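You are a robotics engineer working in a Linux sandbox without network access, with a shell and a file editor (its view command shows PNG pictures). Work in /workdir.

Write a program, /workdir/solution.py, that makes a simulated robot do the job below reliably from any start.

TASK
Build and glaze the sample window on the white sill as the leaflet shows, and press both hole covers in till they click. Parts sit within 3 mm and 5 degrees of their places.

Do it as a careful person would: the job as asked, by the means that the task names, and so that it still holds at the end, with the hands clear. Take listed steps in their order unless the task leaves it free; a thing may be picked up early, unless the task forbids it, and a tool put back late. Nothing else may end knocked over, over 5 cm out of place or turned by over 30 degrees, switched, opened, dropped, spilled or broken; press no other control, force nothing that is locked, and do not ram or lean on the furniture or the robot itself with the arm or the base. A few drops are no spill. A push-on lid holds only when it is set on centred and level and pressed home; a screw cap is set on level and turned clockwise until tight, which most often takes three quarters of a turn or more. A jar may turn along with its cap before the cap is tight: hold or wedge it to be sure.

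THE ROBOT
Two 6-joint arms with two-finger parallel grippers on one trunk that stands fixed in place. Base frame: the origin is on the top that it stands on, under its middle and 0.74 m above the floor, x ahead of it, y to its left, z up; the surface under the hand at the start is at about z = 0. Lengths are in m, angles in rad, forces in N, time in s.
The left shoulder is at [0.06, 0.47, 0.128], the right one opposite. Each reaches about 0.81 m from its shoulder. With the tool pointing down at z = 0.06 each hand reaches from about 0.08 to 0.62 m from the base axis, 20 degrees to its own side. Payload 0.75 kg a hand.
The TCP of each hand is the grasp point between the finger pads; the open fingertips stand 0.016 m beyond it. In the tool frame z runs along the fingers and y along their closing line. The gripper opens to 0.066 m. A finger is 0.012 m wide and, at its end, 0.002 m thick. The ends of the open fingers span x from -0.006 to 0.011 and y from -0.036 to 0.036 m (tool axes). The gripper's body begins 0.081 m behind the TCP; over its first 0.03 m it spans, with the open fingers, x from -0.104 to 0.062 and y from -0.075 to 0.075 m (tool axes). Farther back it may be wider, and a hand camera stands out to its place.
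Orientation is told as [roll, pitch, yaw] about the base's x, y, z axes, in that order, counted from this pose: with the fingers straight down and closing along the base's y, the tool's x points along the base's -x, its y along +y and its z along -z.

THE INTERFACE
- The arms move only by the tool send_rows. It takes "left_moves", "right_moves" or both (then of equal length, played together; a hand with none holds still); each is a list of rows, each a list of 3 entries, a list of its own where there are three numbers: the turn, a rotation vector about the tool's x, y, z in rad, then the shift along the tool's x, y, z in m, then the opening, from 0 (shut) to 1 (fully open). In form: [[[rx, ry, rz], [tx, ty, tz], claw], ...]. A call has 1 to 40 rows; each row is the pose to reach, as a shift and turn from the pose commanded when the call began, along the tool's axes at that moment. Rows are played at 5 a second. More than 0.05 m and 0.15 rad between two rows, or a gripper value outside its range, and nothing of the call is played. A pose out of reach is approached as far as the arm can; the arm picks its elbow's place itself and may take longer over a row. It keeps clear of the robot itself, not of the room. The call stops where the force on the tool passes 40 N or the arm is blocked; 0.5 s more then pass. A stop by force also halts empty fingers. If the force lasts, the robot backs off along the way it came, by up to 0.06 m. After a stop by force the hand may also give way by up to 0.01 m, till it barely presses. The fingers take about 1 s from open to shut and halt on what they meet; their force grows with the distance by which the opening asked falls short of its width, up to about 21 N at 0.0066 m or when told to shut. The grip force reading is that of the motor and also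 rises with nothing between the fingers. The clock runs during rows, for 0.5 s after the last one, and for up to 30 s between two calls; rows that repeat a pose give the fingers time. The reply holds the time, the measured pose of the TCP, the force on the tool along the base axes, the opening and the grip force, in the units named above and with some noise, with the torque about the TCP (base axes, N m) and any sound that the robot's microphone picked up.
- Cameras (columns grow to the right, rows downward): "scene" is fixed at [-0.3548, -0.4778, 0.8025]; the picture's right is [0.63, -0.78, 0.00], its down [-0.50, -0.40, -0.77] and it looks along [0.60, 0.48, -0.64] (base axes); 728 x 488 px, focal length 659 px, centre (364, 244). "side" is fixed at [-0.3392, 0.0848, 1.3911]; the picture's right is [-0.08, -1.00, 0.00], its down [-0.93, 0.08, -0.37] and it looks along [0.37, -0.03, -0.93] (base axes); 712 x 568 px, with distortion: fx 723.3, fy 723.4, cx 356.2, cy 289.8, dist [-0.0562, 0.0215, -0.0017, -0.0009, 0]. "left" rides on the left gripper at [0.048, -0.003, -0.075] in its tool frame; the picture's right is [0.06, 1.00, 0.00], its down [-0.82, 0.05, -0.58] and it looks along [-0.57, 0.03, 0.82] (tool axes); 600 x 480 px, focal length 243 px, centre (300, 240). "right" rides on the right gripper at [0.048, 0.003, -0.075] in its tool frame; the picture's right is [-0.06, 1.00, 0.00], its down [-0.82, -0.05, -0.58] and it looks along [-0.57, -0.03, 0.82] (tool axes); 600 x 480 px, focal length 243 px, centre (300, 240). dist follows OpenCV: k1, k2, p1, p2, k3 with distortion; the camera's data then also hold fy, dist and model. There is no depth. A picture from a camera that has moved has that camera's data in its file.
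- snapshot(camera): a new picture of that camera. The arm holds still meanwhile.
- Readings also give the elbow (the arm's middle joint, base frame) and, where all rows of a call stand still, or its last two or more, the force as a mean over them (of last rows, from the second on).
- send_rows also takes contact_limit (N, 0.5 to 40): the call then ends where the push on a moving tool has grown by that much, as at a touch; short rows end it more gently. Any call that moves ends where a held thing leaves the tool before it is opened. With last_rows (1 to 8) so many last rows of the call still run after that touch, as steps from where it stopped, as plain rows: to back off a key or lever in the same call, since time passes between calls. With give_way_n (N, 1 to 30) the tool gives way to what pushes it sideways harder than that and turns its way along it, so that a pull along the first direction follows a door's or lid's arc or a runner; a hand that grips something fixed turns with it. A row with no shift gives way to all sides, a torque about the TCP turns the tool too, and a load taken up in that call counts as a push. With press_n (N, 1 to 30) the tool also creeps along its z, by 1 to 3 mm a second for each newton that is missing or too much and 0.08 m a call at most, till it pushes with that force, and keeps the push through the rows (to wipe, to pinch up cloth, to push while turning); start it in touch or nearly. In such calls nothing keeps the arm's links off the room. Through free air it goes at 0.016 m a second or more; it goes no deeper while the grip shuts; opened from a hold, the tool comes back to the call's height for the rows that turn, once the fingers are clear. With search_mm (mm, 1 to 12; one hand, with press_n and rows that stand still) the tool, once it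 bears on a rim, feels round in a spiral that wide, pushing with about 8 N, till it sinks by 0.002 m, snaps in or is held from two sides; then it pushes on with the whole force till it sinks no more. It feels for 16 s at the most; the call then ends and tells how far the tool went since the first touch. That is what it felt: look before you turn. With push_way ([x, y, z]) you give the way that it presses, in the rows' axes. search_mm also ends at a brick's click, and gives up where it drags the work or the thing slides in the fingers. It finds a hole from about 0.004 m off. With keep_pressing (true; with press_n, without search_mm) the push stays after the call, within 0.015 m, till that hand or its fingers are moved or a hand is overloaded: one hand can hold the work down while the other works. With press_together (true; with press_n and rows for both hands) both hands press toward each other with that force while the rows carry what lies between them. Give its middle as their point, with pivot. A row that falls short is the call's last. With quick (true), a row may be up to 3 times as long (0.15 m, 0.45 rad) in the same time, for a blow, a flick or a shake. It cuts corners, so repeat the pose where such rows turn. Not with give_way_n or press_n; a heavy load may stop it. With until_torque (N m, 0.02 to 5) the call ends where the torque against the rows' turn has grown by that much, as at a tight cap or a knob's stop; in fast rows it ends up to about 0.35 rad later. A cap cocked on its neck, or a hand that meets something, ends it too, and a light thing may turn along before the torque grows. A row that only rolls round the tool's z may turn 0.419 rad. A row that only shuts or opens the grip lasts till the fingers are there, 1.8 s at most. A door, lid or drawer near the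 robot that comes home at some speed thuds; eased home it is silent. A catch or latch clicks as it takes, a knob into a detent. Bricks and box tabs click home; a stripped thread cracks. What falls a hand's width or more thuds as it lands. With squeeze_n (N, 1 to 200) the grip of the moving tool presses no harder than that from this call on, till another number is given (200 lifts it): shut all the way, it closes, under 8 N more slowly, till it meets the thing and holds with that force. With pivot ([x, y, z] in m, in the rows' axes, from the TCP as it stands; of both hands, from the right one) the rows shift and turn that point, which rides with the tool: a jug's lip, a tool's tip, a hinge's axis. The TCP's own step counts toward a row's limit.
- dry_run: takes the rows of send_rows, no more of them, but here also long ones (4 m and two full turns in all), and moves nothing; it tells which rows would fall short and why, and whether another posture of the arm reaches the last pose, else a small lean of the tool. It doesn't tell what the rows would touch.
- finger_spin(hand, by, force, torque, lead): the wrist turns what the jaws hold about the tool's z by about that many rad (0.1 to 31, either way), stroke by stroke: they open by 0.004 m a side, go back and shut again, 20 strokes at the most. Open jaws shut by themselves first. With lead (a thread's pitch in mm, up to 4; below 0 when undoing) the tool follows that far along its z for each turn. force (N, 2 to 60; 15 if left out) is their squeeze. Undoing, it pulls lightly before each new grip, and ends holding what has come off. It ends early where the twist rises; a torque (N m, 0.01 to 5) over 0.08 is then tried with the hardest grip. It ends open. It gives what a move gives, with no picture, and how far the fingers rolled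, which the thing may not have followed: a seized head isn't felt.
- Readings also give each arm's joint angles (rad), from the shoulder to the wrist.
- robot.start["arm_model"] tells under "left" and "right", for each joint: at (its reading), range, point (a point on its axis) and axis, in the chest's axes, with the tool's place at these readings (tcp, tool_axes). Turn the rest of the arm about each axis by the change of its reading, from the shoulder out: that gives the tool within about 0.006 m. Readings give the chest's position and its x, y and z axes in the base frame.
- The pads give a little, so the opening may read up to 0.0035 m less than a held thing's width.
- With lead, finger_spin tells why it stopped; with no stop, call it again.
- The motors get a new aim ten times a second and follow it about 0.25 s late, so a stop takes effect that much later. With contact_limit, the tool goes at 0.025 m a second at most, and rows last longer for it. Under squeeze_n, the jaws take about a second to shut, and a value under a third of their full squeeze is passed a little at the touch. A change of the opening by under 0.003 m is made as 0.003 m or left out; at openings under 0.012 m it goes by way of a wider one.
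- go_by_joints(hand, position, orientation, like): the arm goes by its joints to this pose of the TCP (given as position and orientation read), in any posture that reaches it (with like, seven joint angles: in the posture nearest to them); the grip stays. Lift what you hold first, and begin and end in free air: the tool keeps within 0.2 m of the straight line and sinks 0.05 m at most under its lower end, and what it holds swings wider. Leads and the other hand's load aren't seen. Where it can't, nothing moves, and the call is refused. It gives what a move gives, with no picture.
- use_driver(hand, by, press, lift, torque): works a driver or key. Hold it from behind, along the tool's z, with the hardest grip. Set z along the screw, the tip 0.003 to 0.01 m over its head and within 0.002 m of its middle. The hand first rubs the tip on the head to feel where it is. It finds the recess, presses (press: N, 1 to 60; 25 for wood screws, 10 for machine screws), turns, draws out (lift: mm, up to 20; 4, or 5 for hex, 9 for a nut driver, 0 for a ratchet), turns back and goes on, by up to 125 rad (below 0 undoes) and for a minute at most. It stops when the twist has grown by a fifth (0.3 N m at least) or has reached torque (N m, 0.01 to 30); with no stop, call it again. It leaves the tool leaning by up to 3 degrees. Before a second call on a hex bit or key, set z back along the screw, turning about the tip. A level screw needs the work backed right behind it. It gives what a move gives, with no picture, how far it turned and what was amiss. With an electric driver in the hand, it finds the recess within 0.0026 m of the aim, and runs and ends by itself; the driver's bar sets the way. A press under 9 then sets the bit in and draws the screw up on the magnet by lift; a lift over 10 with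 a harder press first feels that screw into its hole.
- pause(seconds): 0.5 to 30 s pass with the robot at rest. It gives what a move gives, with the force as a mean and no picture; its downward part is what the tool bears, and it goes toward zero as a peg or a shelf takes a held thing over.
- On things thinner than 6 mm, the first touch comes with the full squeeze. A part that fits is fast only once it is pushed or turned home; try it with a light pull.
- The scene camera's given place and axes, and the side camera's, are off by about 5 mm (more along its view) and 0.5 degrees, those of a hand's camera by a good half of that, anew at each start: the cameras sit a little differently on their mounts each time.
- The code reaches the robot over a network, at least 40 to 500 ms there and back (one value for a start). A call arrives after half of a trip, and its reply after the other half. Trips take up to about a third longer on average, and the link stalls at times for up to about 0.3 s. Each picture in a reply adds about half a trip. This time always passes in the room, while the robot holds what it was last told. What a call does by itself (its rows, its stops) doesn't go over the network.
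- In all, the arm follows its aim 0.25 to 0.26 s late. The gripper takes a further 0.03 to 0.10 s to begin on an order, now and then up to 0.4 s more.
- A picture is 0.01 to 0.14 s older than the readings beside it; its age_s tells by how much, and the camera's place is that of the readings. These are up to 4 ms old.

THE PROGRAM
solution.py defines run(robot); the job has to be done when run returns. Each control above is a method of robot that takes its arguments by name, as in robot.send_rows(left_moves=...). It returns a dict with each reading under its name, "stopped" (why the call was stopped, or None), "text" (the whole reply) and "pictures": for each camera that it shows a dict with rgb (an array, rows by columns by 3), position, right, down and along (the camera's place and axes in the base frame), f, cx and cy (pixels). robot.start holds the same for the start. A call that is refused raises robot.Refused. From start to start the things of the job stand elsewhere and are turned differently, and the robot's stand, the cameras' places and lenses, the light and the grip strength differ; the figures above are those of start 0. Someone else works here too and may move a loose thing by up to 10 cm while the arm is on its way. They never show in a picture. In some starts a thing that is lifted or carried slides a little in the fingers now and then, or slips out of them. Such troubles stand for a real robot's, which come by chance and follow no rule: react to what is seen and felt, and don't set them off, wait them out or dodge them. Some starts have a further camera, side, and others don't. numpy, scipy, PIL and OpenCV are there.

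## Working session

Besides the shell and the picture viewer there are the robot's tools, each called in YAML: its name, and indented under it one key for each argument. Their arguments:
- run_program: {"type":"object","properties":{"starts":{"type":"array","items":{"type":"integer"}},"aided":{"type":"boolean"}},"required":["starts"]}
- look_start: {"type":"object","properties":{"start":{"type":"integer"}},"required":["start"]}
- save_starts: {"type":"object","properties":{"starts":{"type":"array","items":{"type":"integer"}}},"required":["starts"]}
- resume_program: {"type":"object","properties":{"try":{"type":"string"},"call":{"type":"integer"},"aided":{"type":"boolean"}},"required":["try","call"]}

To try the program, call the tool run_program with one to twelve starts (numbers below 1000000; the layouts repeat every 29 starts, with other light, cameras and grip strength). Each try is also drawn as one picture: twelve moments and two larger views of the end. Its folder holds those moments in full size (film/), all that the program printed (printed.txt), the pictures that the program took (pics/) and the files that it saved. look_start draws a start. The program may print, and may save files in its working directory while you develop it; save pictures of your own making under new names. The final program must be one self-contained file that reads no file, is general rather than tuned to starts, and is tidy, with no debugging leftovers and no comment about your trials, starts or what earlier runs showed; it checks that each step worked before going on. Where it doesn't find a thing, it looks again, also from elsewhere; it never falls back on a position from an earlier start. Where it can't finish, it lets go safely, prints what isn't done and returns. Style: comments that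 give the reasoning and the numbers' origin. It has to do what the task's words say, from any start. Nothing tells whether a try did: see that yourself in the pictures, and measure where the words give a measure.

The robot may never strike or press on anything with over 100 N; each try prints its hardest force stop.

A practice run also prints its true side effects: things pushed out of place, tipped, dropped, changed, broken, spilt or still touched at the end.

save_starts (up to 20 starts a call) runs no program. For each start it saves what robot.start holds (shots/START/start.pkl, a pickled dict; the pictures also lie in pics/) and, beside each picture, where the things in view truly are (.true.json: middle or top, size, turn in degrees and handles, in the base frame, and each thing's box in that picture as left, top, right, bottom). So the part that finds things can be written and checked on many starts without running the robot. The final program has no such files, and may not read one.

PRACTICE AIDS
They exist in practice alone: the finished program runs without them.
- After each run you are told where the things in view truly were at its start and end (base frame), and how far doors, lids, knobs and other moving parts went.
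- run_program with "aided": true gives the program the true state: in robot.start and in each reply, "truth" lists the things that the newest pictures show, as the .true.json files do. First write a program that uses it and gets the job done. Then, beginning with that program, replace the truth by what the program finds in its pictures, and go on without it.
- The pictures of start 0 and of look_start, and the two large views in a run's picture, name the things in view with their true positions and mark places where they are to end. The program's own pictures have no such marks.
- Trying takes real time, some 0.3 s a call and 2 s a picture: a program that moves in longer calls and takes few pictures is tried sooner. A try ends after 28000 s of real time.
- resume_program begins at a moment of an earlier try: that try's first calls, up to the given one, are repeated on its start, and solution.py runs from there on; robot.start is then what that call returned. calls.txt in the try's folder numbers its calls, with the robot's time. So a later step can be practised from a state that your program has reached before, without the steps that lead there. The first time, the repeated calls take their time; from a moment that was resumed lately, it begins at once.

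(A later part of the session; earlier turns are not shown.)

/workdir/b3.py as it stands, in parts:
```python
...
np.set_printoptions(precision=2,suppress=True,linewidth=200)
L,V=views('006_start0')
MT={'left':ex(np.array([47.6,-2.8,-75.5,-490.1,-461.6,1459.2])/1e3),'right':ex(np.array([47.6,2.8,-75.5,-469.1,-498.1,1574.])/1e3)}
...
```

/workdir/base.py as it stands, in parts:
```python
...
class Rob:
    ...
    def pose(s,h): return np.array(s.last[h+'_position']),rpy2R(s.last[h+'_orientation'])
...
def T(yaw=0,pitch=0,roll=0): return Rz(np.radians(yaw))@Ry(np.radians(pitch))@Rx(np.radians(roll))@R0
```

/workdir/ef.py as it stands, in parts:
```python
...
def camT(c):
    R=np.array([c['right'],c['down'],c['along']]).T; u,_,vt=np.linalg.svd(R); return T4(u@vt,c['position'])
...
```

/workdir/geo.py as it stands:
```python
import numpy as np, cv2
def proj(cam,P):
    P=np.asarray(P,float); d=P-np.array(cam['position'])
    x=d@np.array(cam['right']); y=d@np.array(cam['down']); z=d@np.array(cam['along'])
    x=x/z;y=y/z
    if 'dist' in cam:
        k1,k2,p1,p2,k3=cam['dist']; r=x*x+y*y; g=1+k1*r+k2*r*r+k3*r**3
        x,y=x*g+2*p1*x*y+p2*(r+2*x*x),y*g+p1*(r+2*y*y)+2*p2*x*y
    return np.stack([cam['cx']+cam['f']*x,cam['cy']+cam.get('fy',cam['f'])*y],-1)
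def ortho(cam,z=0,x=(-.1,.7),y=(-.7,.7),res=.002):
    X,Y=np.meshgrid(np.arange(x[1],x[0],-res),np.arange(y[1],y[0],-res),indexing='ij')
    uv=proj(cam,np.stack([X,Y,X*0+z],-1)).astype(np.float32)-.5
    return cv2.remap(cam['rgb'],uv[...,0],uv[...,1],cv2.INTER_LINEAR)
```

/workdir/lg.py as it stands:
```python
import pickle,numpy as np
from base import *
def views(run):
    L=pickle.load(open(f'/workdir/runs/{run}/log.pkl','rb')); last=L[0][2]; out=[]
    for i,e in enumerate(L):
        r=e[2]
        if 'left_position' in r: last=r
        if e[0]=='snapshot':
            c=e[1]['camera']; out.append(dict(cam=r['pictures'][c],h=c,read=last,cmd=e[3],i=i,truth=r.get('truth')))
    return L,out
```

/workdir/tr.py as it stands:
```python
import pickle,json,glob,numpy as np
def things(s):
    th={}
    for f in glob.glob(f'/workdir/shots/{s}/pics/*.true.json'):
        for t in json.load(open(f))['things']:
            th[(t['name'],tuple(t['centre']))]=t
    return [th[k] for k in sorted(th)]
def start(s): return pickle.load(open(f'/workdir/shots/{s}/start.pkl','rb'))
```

View /workdir/v/a.png

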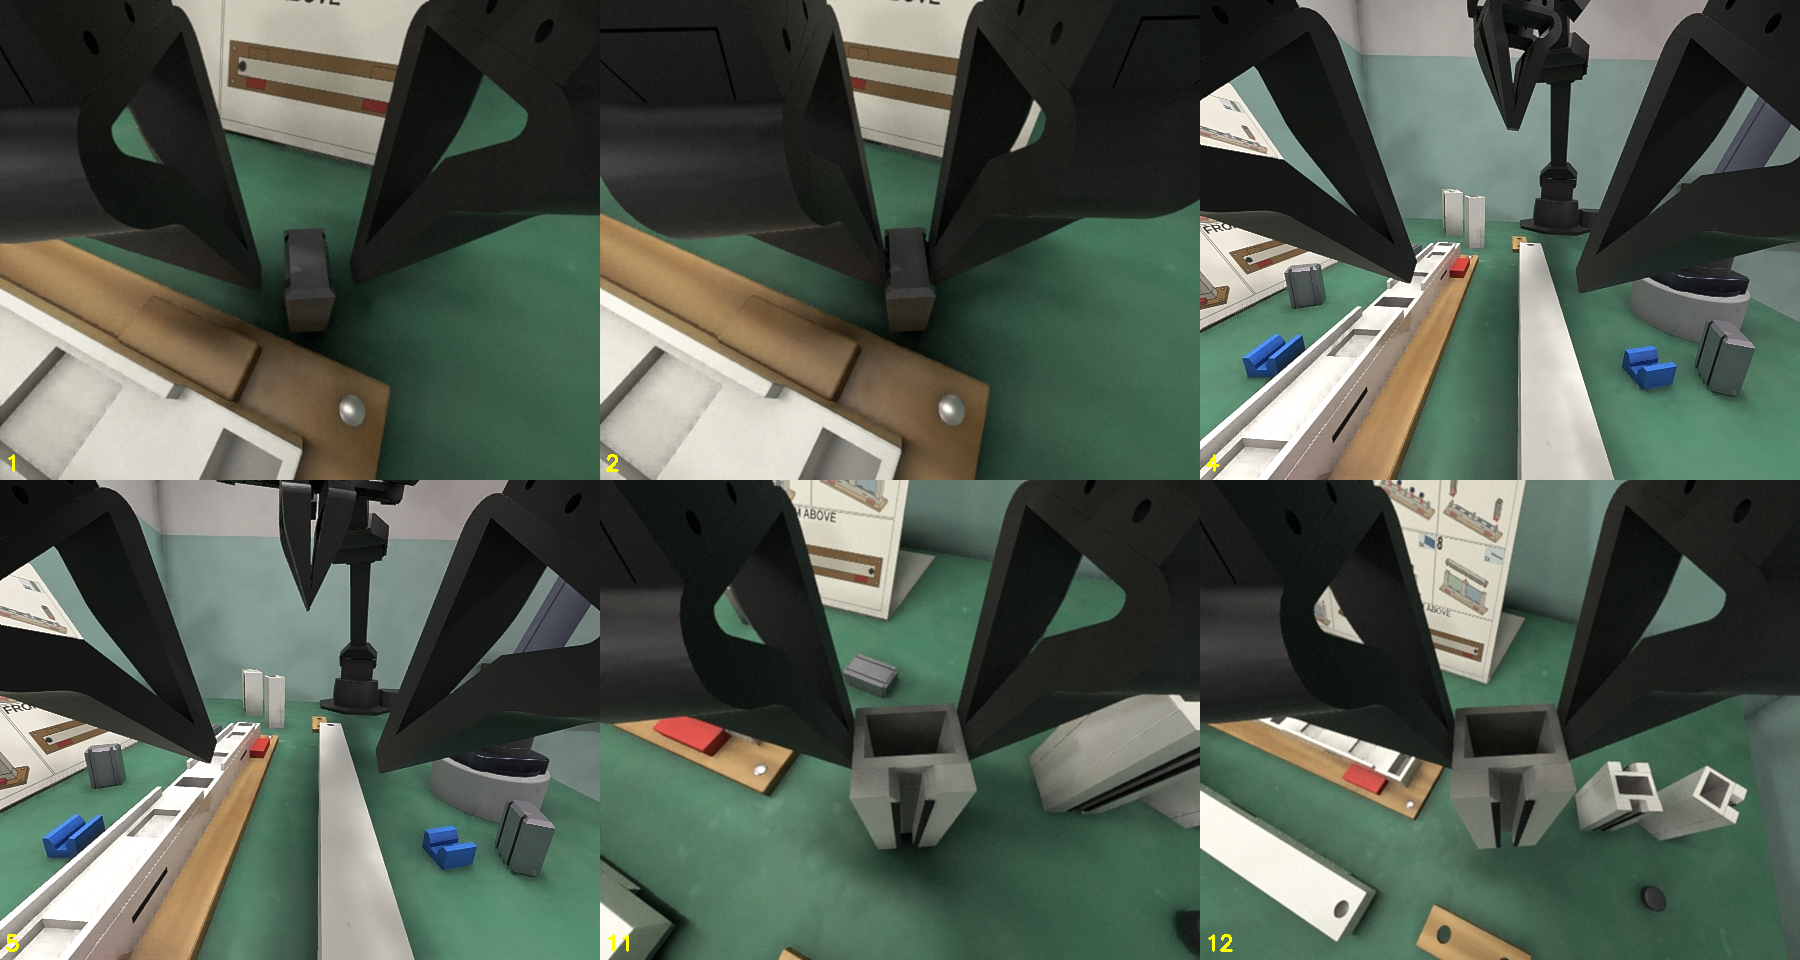

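```bash
cd /workdir; df -h . | tail -1; cat > c1.py <<'E'
import tr, numpy as np, cv2
from geo import proj
np.set_printoptions(precision=2,suppress=True,linewidth=200)
def chroma(rgb):
    L=np.log(cv2.GaussianBlur(rgb.astype(np.float32),(0,0),.8)+4); return L[...,1]-L[...,0],L[...,1]-L[...,2],L[...,1]
def mode(u,v,m):
    H,a,b=np.histogram2d(u[m],v[m],bins=(np.arange(-.5,1.3,.02),np.arange(-.5,1.3,.02))); H=cv2.GaussianBlur(H,(0,0),1.2); i,j=np.unravel_index(H.argmax(),H.shape); return np.array([a[i]+.01,b[j]+.01])
for s in range(29):
    st=tr.start(s); out=[]
    for c in ('left','right','scene','side'):
        cam=st['pictures'][c]; u,v,l=chroma(cam['rgb']); g=(u>.3)&(v>.12)&(l>3.6); t=mode(u,v,g); tl=np.median(l[(abs(u-t[0])<.06)&(abs(v-t[1])<.06)])
        w=mode(u,v,(l>np.percentile(l,90))&(abs(u)<.2)&(abs(v)<.25))
        out.append('%s %s %3d'%(t,t-w,np.exp(tl)))
    print(s,' | '.join(out))
E
python c1.py; python -c "
import tr; from mon import *
mon([cv2.rotate(tr.start(s)['pictures'][h]['rgb'][...,::-1].copy(),cv2.ROTATE_180) for s in range(1,25) for h in (('left','right')[s%2],)],cols=6,scale=.55)"
```

```text
/dev/vda        252G  1.9G   80G   3% /
0 [0.37 0.19] [0.4  0.14] 116 | [0.41 0.23] [0.44 0.14]  93 | [0.39 0.21] [0.4  0.14] 132 | [0.39 0.17] [0.38 0.14] 144
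1 [0.37 0.17] [0.38 0.12] 125 | [0.33 0.15] [0.18 0.2 ]  92 | [0.39 0.19] [0.42 0.14] 118 | [0.39 0.17] [0.4  0.12] 127
2 [0.37 0.17] [0.38 0.12] 102 | [0.43 0.17] [0.44 0.14] 105 | [0.39 0.19] [0.22 0.14] 120 | [0.37 0.17] [0.2  0.12] 121
3 [0.37 0.15] [0.38 0.12] 108 | [0.49 0.15] [0.46 0.14] 104 | [0.43 0.17] [0.42 0.16] 118 | [0.41 0.13] [0.4  0.14] 114
4 [0.33 0.19] [0.38 0.12] 123 | [0.39 0.17] [0.4  0.14] 113 | [0.41 0.21] [0.44 0.16] 129 | [0.35 0.15] [0.38 0.12] 128
5 [0.37 0.19] [0.38 0.12] 102 | [0.35 0.23] [0.42 0.14]  97 | [0.39 0.19] [0.4  0.12] 111 | [0.37 0.17] [0.4  0.12] 121
6 [0.43 0.17] [0.4  0.14] 117 | [0.45 0.17] [0.42 0.12] 111 | [0.37 0.21] [0.44 0.14] 112 | [0.37 0.19] [0.38 0.14] 121
7 [0.35 0.17] [0.38 0.12] 131 | [0.45 0.13] [0.44 0.12]  97 | [0.37 0.21] [0.4  0.14] 118 | [0.39 0.17] [0.4  0.14] 124
8 [0.35 0.21] [0.38 0.14] 105 | [0.43 0.19] [0.44 0.16] 120 | [0.37 0.17] [0.4  0.12] 121 | [0.43 0.13] [0.42 0.12] 126
9 [0.39 0.17] [0.4  0.14] 120 | [0.41 0.17] [0.44 0.14]  97 | [0.39 0.17] [0.22 0.14] 132 | [0.35 0.19] [0.4  0.14] 119
10 [0.35 0.19] [0.36 0.16] 116 | [0.39 0.21] [0.42 0.16] 116 | [0.41 0.19] [0.42 0.14] 115 | [0.37 0.15] [0.2  0.12] 139
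11 [0.33 0.21] [0.38 0.12] 105 | [0.41 0.21] [0.42 0.14] 100 | [0.39 0.23] [0.44 0.16]  95 | [0.45 0.19] [0.44 0.16] 110
12 [0.39 0.15] [0.36 0.12] 124 | [0.37 0.19] [0.38 0.12] 102 | [0.43 0.21] [0.44 0.16] 144 | [0.43 0.13] [0.4  0.12] 109
13 [0.35 0.19] [0.38 0.12] 105 | [0.43 0.19] [0.42 0.14] 114 | [0.39 0.19] [0.4  0.14] 118 | [0.37 0.19] [0.4  0.14] 116
14 [0.37 0.17] [0.38 0.12] 101 | [0.47 0.19] [0.46 0.16]  87 | [0.43 0.19] [0.42 0.14] 130 | [0.35 0.23] [0.42 0.14] 118
15 [0.37 0.17] [0.4  0.12] 117 | [0.41 0.15] [0.42 0.12] 117 | [0.41 0.21] [0.24 0.14] 122 | [0.39 0.15] [0.2  0.12] 143
16 [0.41 0.15] [0.38 0.12] 126 | [0.39 0.17] [0.44 0.14]  91 | [0.43 0.19] [0.26 0.14] 121 | [0.39 0.15] [0.38 0.12] 112
17 [0.39 0.19] [0.4  0.14] 133 | [0.41 0.21] [0.44 0.14] 100 | [0.43 0.17] [0.42 0.14] 124 | [0.45 0.13] [0.4  0.12] 156
18 [0.41 0.21] [0.44 0.14]  91 | [0.45 0.17] [0.44 0.14]  93 | [0.47 0.15] [0.44 0.14] 120 | [0.41 0.17] [0.42 0.12] 115
19 [0.35 0.21] [0.38 0.12] 110 | [0.33 0.21] [0.2  0.12] 132 | [0.33 0.21] [0.38 0.14] 132 | [0.37 0.19] [0.38 0.12] 118
20 [0.37 0.21] [0.4  0.12] 115 | [0.37 0.23] [0.42 0.16] 101 | [0.41 0.21] [0.24 0.14] 125 | [0.39 0.19] [0.38 0.12] 130
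21 [0.41 0.13] [0.4  0.12] 114 | [0.45 0.17] [0.44 0.14] 113 | [0.37 0.17] [0.4  0.12] 125 | [0.33 0.21] [0.4  0.14] 114
22 [0.37 0.19] [0.4  0.12] 100 | [0.41 0.19] [0.42 0.14] 100 | [0.37 0.25] [0.24 0.14] 118 | [0.35 0.17] [0.38 0.14] 139
23 [0.37 0.19] [0.4  0.12] 109 | [0.43 0.19] [0.44 0.16] 124 | [0.37 0.21] [0.4  0.14] 123 | [0.39 0.15] [0.4  0.12] 124
24 [0.39 0.17] [0.4  0.14] 125 | [0.37 0.19] [0.42 0.14] 101 | [0.43 0.17] [0.42 0.14] 132 | [0.39 0.15] [0.4  0.12] 129
25 [0.35 0.19] [0.38 0.12] 125 | [0.55 0.13] [0.48 0.16] 113 | [0.39 0.17] [0.4  0.14] 141 | [0.41 0.17] [0.22 0.14] 127
26 [0.41 0.19] [0.4  0.16] 112 | [0.43 0.17] [0.42 0.16]  80 | [0.41 0.19] [0.42 0.14] 123 | [0.39 0.17] [0.38 0.14] 104
27 [0.37 0.19] [0.4  0.12] 119 | [0.43 0.19] [0.44 0.14]  86 | [0.39 0.17] [0.4  0.12] 127 | [0.37 0.15] [0.38 0.12] 122
28 [0.37 0.17] [0.38 0.12] 114 | [0.41 0.17] [0.42 0.14] 102 | [0.41 0.17] [0.42 0.14] 121 | [0.35 0.21] [0.42 0.14] 112
```

View /workdir/v/a.png

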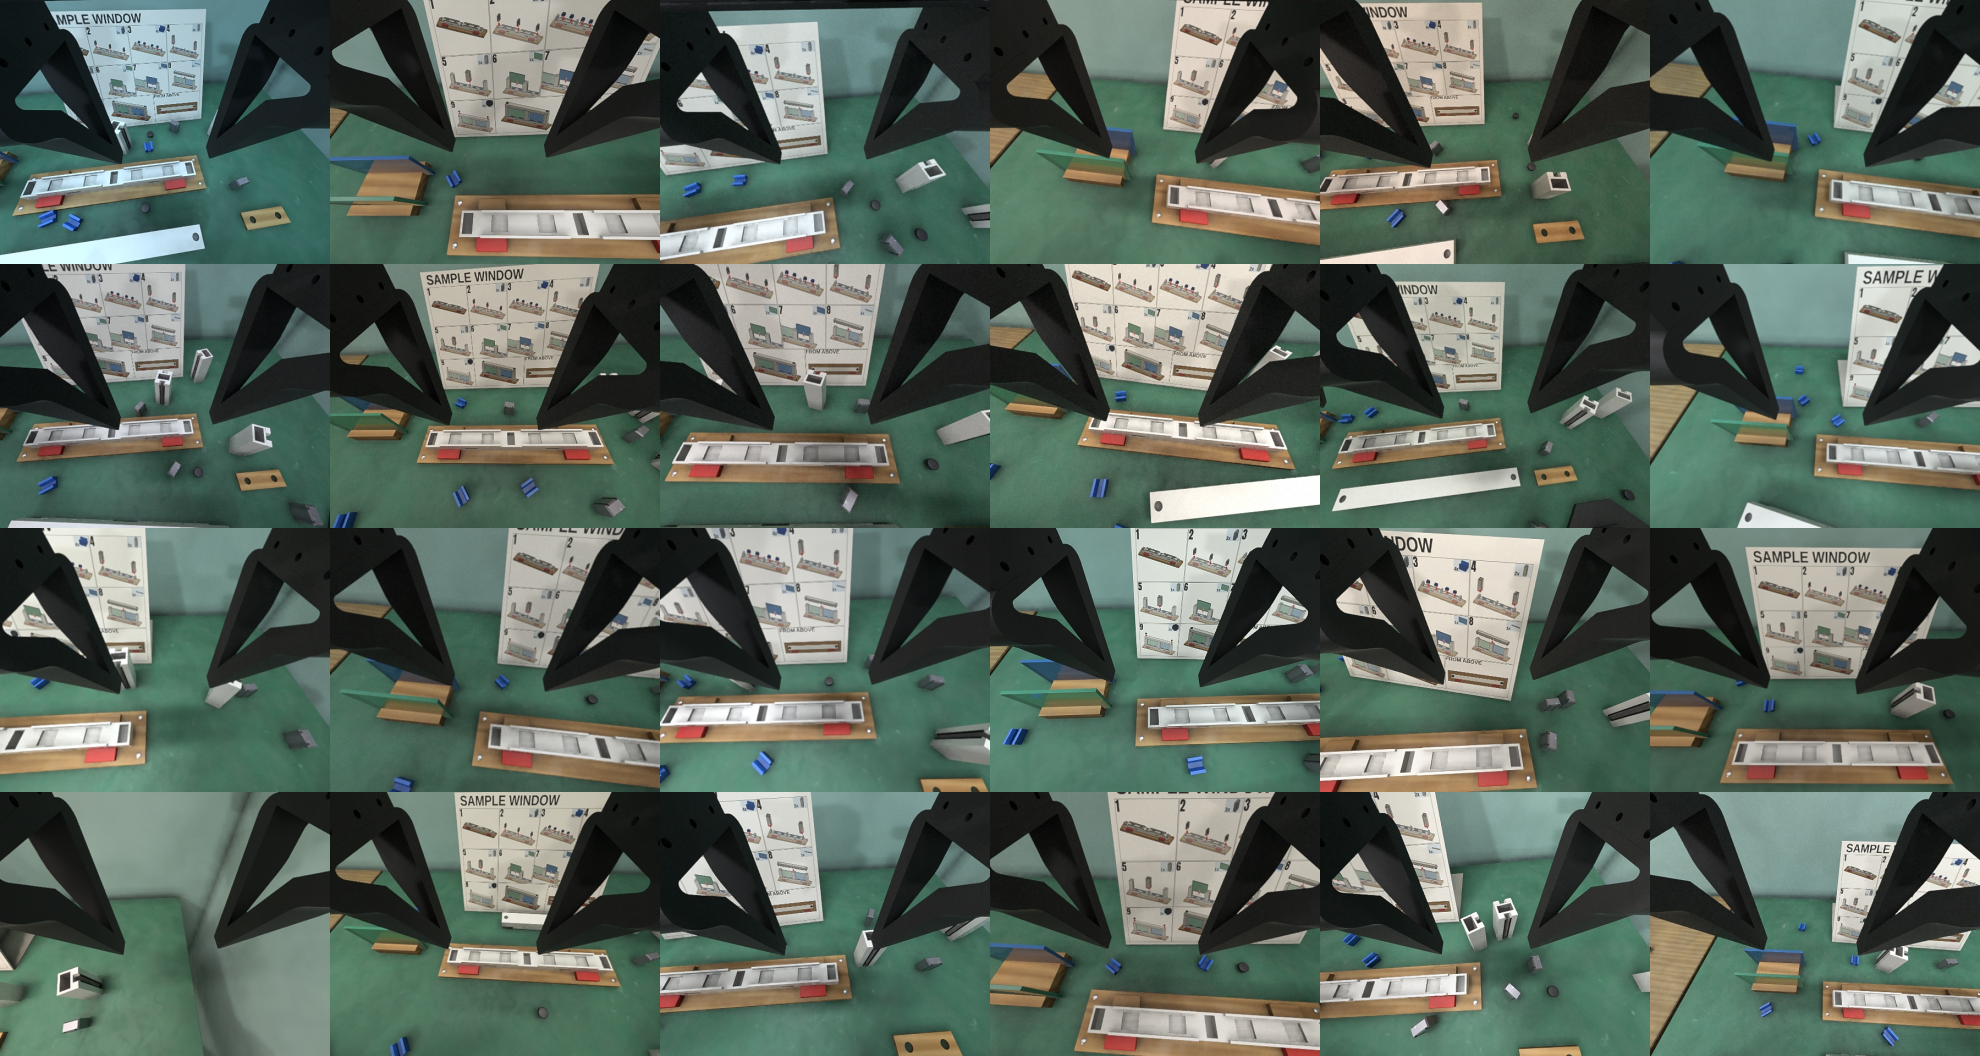

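```bash
mkdir -p /workdir/src /workdir/old; cd /workdir; cat > src/10_geom.py <<'E'
import itertools

import cv2
import numpy as np
from scipy.spatial.transform import Rotation

MM = 1e-3
DEG = np.pi / 180


class Trouble(Exception):
    """A step did not work out; the text says what was seen or felt."""


# ---------------------------------------------------------------------------
# Rigid poses: 4 x 4 matrices, singly or in stacks
# ---------------------------------------------------------------------------

def turn(axis, angle):
    """Rotation about x (0), y (1) or z (2)."""
    angle = np.asarray(angle, float)
    m = np.tile(np.eye(4), angle.shape + (1, 1))
    i, j = (axis + 1) % 3, (axis + 2) % 3
    m[..., i, i] = m[..., j, j] = np.cos(angle)
    m[..., j, i] = np.sin(angle)
    m[..., i, j] = -np.sin(angle)
    return m


def shift(x=0.0, y=0.0, z=0.0):
    offset = np.stack(np.broadcast_arrays(x, y, z), -1)
    m = np.tile(np.eye(4), offset.shape[:-1] + (1, 1))
    m[..., :3, 3] = offset
    return m


def flat_pose(x, y, yaw):
    """A pose on the table."""
    return shift(x, y) @ turn(2, yaw)


def inverse(m):
    out = np.zeros_like(m)
    out[..., :3, :3] = np.swapaxes(m[..., :3, :3], -1, -2)
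    out[..., :3, 3:] = -out[..., :3, :3] @ m[..., :3, 3:]
    out[..., 3, 3] = 1
    return out


def apply(m, points):
    """Points (n x 3) under one pose, or under each pose of a stack."""
    points = np.asarray(points, float)
    if points.ndim == 1:
        return m[..., :3, :3] @ points + m[..., :3, 3]
    return points @ np.swapaxes(m[..., :3, :3], -1, -2) + m[..., None, :3, 3]


def from_twist(v):
    """The pose for [shift, rotation vector]."""
    v = np.asarray(v, float)
    m = shift(v[..., 0], v[..., 1], v[..., 2])
    m[..., :3, :3] = Rotation.from_rotvec(v[..., 3:]).as_matrix()
    return m


def to_twist(m):
    return np.concatenate([m[..., :3, 3], Rotation.from_matrix(m[..., :3, :3]).as_rotvec()], -1)


def yaw_of(m):
    return np.arctan2(m[..., 1, 0], m[..., 0, 0])


def norm(v):
    return np.linalg.norm(v, axis=-1)


def grid(*axes):
    """All combinations of the given values, one flat array for each axis."""
    return [a.ravel() for a in np.meshgrid(*axes, indexing='ij')]


TOOL_DOWN = np.diag([-1.0, 1.0, -1.0, 1.0])     # the tool's axes at zero roll, pitch and yaw


# ---------------------------------------------------------------------------
# Kinematics. Lengths are those of robot.start["arm_model"]; the six joints are
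# base, shoulder, elbow, forearm roll, wrist pitch and tool roll.
# ---------------------------------------------------------------------------

UPPER_ARM = (0.06, 0.0, 0.3)
FOREARM = 0.3
HAND_LENGTH = 0.1997        # wrist centre to TCP
# The model's joint ranges less a margin for the offsets that calibration finds. The elbow
# also stays 0.25 rad short of straight and the wrist 0.25 rad off its singular line.
JOINT_LOW = np.array([-2.9, -1.7, 0.45, -2.0, 0.25, -2.93])
JOINT_HIGH = np.array([2.9, 1.17, 2.85, 2.0, 2.12, 2.93])


def arm_frames(shoulder, q):
    """The frames at the elbow and at the wrist centre, and the tool's pose."""
    q = np.asarray(q, float)
    elbow = shift(*shoulder) @ turn(2, q[..., 0]) @ turn(1, q[..., 1]) @ shift(*UPPER_ARM)
    wrist = elbow @ turn(1, q[..., 2]) @ shift(z=FOREARM)
    hand = wrist @ turn(2, q[..., 3]) @ turn(1, q[..., 4]) @ turn(2, q[..., 5])
    return elbow, wrist, hand @ shift(z=HAND_LENGTH)


def forward(shoulder, q):
    return arm_frames(shoulder, q)[2]


def solve_joints(shoulder, tool):
    """Elbow-up joint angles for tool poses; NaN where the wrist is out of reach."""
    wrist = tool[..., :3, 3] - tool[..., :3, 2] * HAND_LENGTH - shoulder
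    upper, crank = norm(UPPER_ARM), np.arctan2(UPPER_ARM[0], UPPER_ARM[2])
    cosine = ((wrist ** 2).sum(-1) - upper ** 2 - FOREARM ** 2) / (2 * upper * FOREARM)
    bend = np.arccos(np.where(np.abs(cosine) <= 1, cosine, np.nan))
    base = np.arctan2(wrist[..., 1], wrist[..., 0])
    lean = (np.arctan2(norm(wrist[..., :2]), wrist[..., 2]) - crank
            - np.arctan2(FOREARM * np.sin(bend), upper + FOREARM * np.cos(bend)))
    m = turn(1, -(lean + bend + crank)) @ turn(2, -base) @ tool
    return np.stack([base, lean, bend + crank, np.arctan2(m[..., 1, 2], m[..., 0, 2]),
                     np.arccos(np.clip(m[..., 2, 2], -1, 1)),
                     np.arctan2(m[..., 2, 1], -m[..., 2, 0])], -1)


def in_range(q):
    return ((q >= JOINT_LOW) & (q <= JOINT_HIGH)).all(-1)
E
cat > t1.py <<'E'
exec(open('src/10_geom.py').read())
import tr
np.set_printoptions(precision=2,suppress=True,linewidth=200)
MT={'left':from_twist(np.array([47.6,-2.8,-75.5,-490.1,-461.6,1459.2])/1e3),'right':from_twist(np.array([47.6,2.8,-75.5,-469.1,-498.1,1574.])/1e3)}
from ef import camT
for h in('left','right'):
  A=[]
  for s in range(29):
    st=tr.start(s); T=np.eye(4); T[:3,:3]=Rotation.from_euler('xyz',st[h+'_orientation']).as_matrix(); T=shift(*st[h+'_position'])@T@TOOL_DOWN
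    c=st['pictures'][h]
    q=np.array(st[h+'_joint angles'])[[0,1,3,4,5,6]]*([-1,1,1,-1,1,-1] if h=='left' else 1)
    sh=np.array(st['arm_model'][h]['point'][1])+[0,0,.128]
    A.append(np.r_[to_twist(inverse(T)@camT(c))*1e3,(solve_joints(sh,T)-q)*1e3,(solve_joints(sh,camT(c)@inverse(MT[h]))-q)*1e3,c['f'],c['cx'],c['cy']])
  A=np.array(A); print(A.mean(0)); print(A.std(0))
print({k:v for k,v in c.items() if k!='rgb'}); print({k:v for k,v in st['pictures']['side'].items() if k!='rgb'});print({k:v for k,v in st['pictures']['scene'].items() if k!='rgb'})
print(sum('dist' in tr.start(s)['pictures'][c] for s in range(29) for c in('left','right')),sum('dist' in tr.start(s)['pictures']['scene'] for s in range(29)))
E
python t1.py
```

```text
[  47.61   -2.79  -74.83 -490.1  -461.65 1459.43   -0.12   -0.86    1.07    0.39   -0.61   -0.55   -0.19   -2.39    6.1     0.46   -4.07   -0.34  243.3   300.    240.  ]
[0.38 0.33 0.16 0.93 1.17 1.09 0.63 1.22 2.5  0.86 1.86 0.76 1.03 4.58 8.79 1.29 4.22 1.31 0.   0.   0.  ]
[  47.55    2.97  -76.39 -469.05 -498.04 1574.7    -0.12   -2.76    4.17   -0.66   -1.72    0.83    0.09   -1.54   -0.65   -0.37    1.86    1.75  243.3   300.    240.  ]
[0.59 0.64 0.2  0.99 1.22 1.06 0.66 2.41 4.44 0.83 2.47 0.99 1.61 4.4  7.9  1.03 3.79 1.35 0.   0.   0.  ]
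{'position': array([ 0.24, -0.  ,  0.3 ]), 'right': array([ 0.06,  1.  , -0.01]), 'down': array([ 0.82, -0.04,  0.57]), 'along': array([ 0.57, -0.04, -0.82]), 'f': 243.3, 'cx': 300.0, 'cy': 240.0, 'age_s': 0.027}
{'position': array([-0.01, -0.05,  1.11]), 'right': array([ 0.62, -0.78,  0.  ]), 'down': array([-0.76, -0.6 , -0.24]), 'along': array([ 0.19,  0.15, -0.97]), 'f': 557.9, 'cx': 356.2, 'cy': 289.8, 'fy': 557.9, 'dist': array([-0.06,  0.02, -0.  , -0.  ,  0.  ]), 'model': 'radial', 'age_s': 0.066}
{'position': array([0.52, 0.7 , 0.78]), 'right': array([-0.88,  0.47,  0.  ]), 'down': array([ 0.35,  0.66, -0.66]), 'along': array([-0.31, -0.59, -0.75]), 'f': 507.2, 'cx': 364.0, 'cy': 244.0, 'age_s': 0.075}
0 0
```

```bash
cd /workdir; cat > t1.py <<'E'
exec(open('src/10_geom.py').read())
import tr
np.set_printoptions(precision=2,suppress=True,linewidth=200)
from ef import camT
from lg import views
def one(st,h,c):
    T=np.eye(4); T[:3,:3]=Rotation.from_euler('xyz',st[h+'_orientation']).as_matrix(); T=shift(*st[h+'_position'])@T@TOOL_DOWN
    q=np.array(st[h+'_joint angles'])[[0,1,3,4,5,6]]*([-1,1,1,-1,1,-1] if h=='left' else 1)
    F=forward([.06,.47 if h=='left' else -.47,.128],q)
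    return np.r_[to_twist(inverse(F)@camT(c))*1e3,(T-F)[:3,3]*1e3,to_twist(inverse(F)@T)[3:]*1e3]
for h in('left','right'):
  A=np.array([one(tr.start(s),h,tr.start(s)['pictures'][h]) for s in range(29)]); print(A.mean(0)); print(A.std(0))
L,V=views('006_start0')
for h in('left','right'):
  A=np.array([one(v['read'],h,v['cam']) for v in V if v['h']==h]); print(A.mean(0)); print(A.std(0))
print(repr(V[20]['cam']['position'].tolist()),V[20]['cam']['right'].tolist())
print(L[5][2]['text'])
E
python t1.py
```

```text
[  47.73   -2.66  -74.81 -490.57 -461.96 1458.84   -0.08    0.14    0.01    0.04   -0.55   -0.49]
[0.4  0.36 0.29 1.31 1.5  0.94 0.22 0.19 0.31 0.96 0.9  0.84]
[  47.76    2.61  -76.42 -469.33 -499.03 1575.64   -0.16   -0.43    0.07    0.13   -0.72    1.14]
[0.59 0.71 0.31 1.32 1.12 1.12 0.33 0.29 0.35 0.72 1.06 1.28]
[  47.86   -3.    -74.63 -491.1  -461.72 1458.2    -0.29    0.25   -0.08   -0.36   -0.72   -0.66]
[0.57 0.56 0.31 1.07 0.83 0.81 0.29 0.28 0.32 0.8  1.07 0.89]
[  48.05    2.82  -76.53 -469.21 -498.85 1574.5    -0.3    -0.25    0.06    0.32   -0.64    0.88]
[0.95 0.89 0.39 1.02 0.97 1.05 0.3  0.29 0.31 1.15 0.88 1.16]
[0.3597, -0.0351, 0.1478] [-0.6618, 0.7497, -0.0034]
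time: 11.4
left_position: [0.3514, 0.1989, 0.2153]
left_orientation: [0.007, 0.178, 0.0]
left_contact_force: [7.5, -6.8, 0.0]
left_mean force: [8.27, -7.26, 1.17]
left_wrist_torque: [-0.04, -0.25, 0.02]
left_finger_gap: 0.0499
left_gripper_force: 0.0
left_joint angles: [0.695, 0.227, 0.0, 1.326, 0.11, 1.73, 0.703]
left_elbow: [0.1571, 0.3899, 0.407]
right_position: [0.3015, -0.3493, 0.2784]
right_orientation: [0.007, 0.005, 0.002]
right_contact_force: [6.5, 4.0, 2.7]
right_mean force: [6.53, 3.77, 2.84]
right_wrist_torque: [0.03, -0.18, -0.04]
right_finger_gap: 0.0659
right_gripper_force: 0.0
right_joint angles: [0.457, -0.283, 0.0, 1.702, 0.009, 1.724, 0.456]
right_elbow: [0.036, -0.482, 0.433]
left joints allow a turn about the tool's z of: [3.665, -2.269]
chest position: [-0.0, 0.0002, 0.1281]
chest axes: [[1.0, 0.0, 0.0], [0.0, 1.0, 0.0], [0.0, 0.0, 1.0]]
```

```bash
cd /workdir; cat > t1.py <<'E'
exec(open('src/10_geom.py').read())
import tr
np.set_printoptions(precision=2,suppress=True,linewidth=200)
from ef import camT
from lg import views
def rd(st,h):
    T=np.eye(4); T[:3,:3]=Rotation.from_euler('xyz',st[h+'_orientation']).as_matrix(); return shift(*st[h+'_position'])@T@TOOL_DOWN
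for run in('005_start0','006_start0'):
  L,V=views(run)
  for h in('left','right'):
    A=[];b=[]
    for v in V:
        if v['h']==h: T=rd(v['read'],h); A.append(np.c_[T[:3,:3],np.eye(3)]); b.append(v['cam']['position']-T[:3,3])
    A=np.vstack(A);b=np.hstack(b); x=np.linalg.lstsq(A,b,rcond=None)[0]; print(run,h,x*1e3,((A@x-b).reshape(-1,3)*1e3).std(0))
    st=L[0][2]; T=rd(st,h); print('   start bias',(st['pictures'][h]['position']-apply(T,x[:3]))*1e3)
E
python t1.py
```

```text
005_start0 left [ 47.55  -2.88 -75.27  -0.46  -0.13  -0.56] [0.19 0.16 0.2 ]
   start bias [-0.58 -0.04 -0.39]
005_start0 right [ 47.58   2.82 -75.13  -0.85  -0.32   1.42] [0.19 0.17 0.16]
   start bias [-0.93 -0.39  1.4 ]
006_start0 left [ 47.58  -2.84 -75.66  -0.48  -0.16  -0.9 ] [0.15 0.14 0.16]
   start bias [-0.56 -0.08 -0.79]
006_start0 right [ 47.65   2.8  -75.69  -0.82  -0.34   0.84] [0.14 0.18 0.16]
   start bias [-0.87 -0.37  0.84]
```

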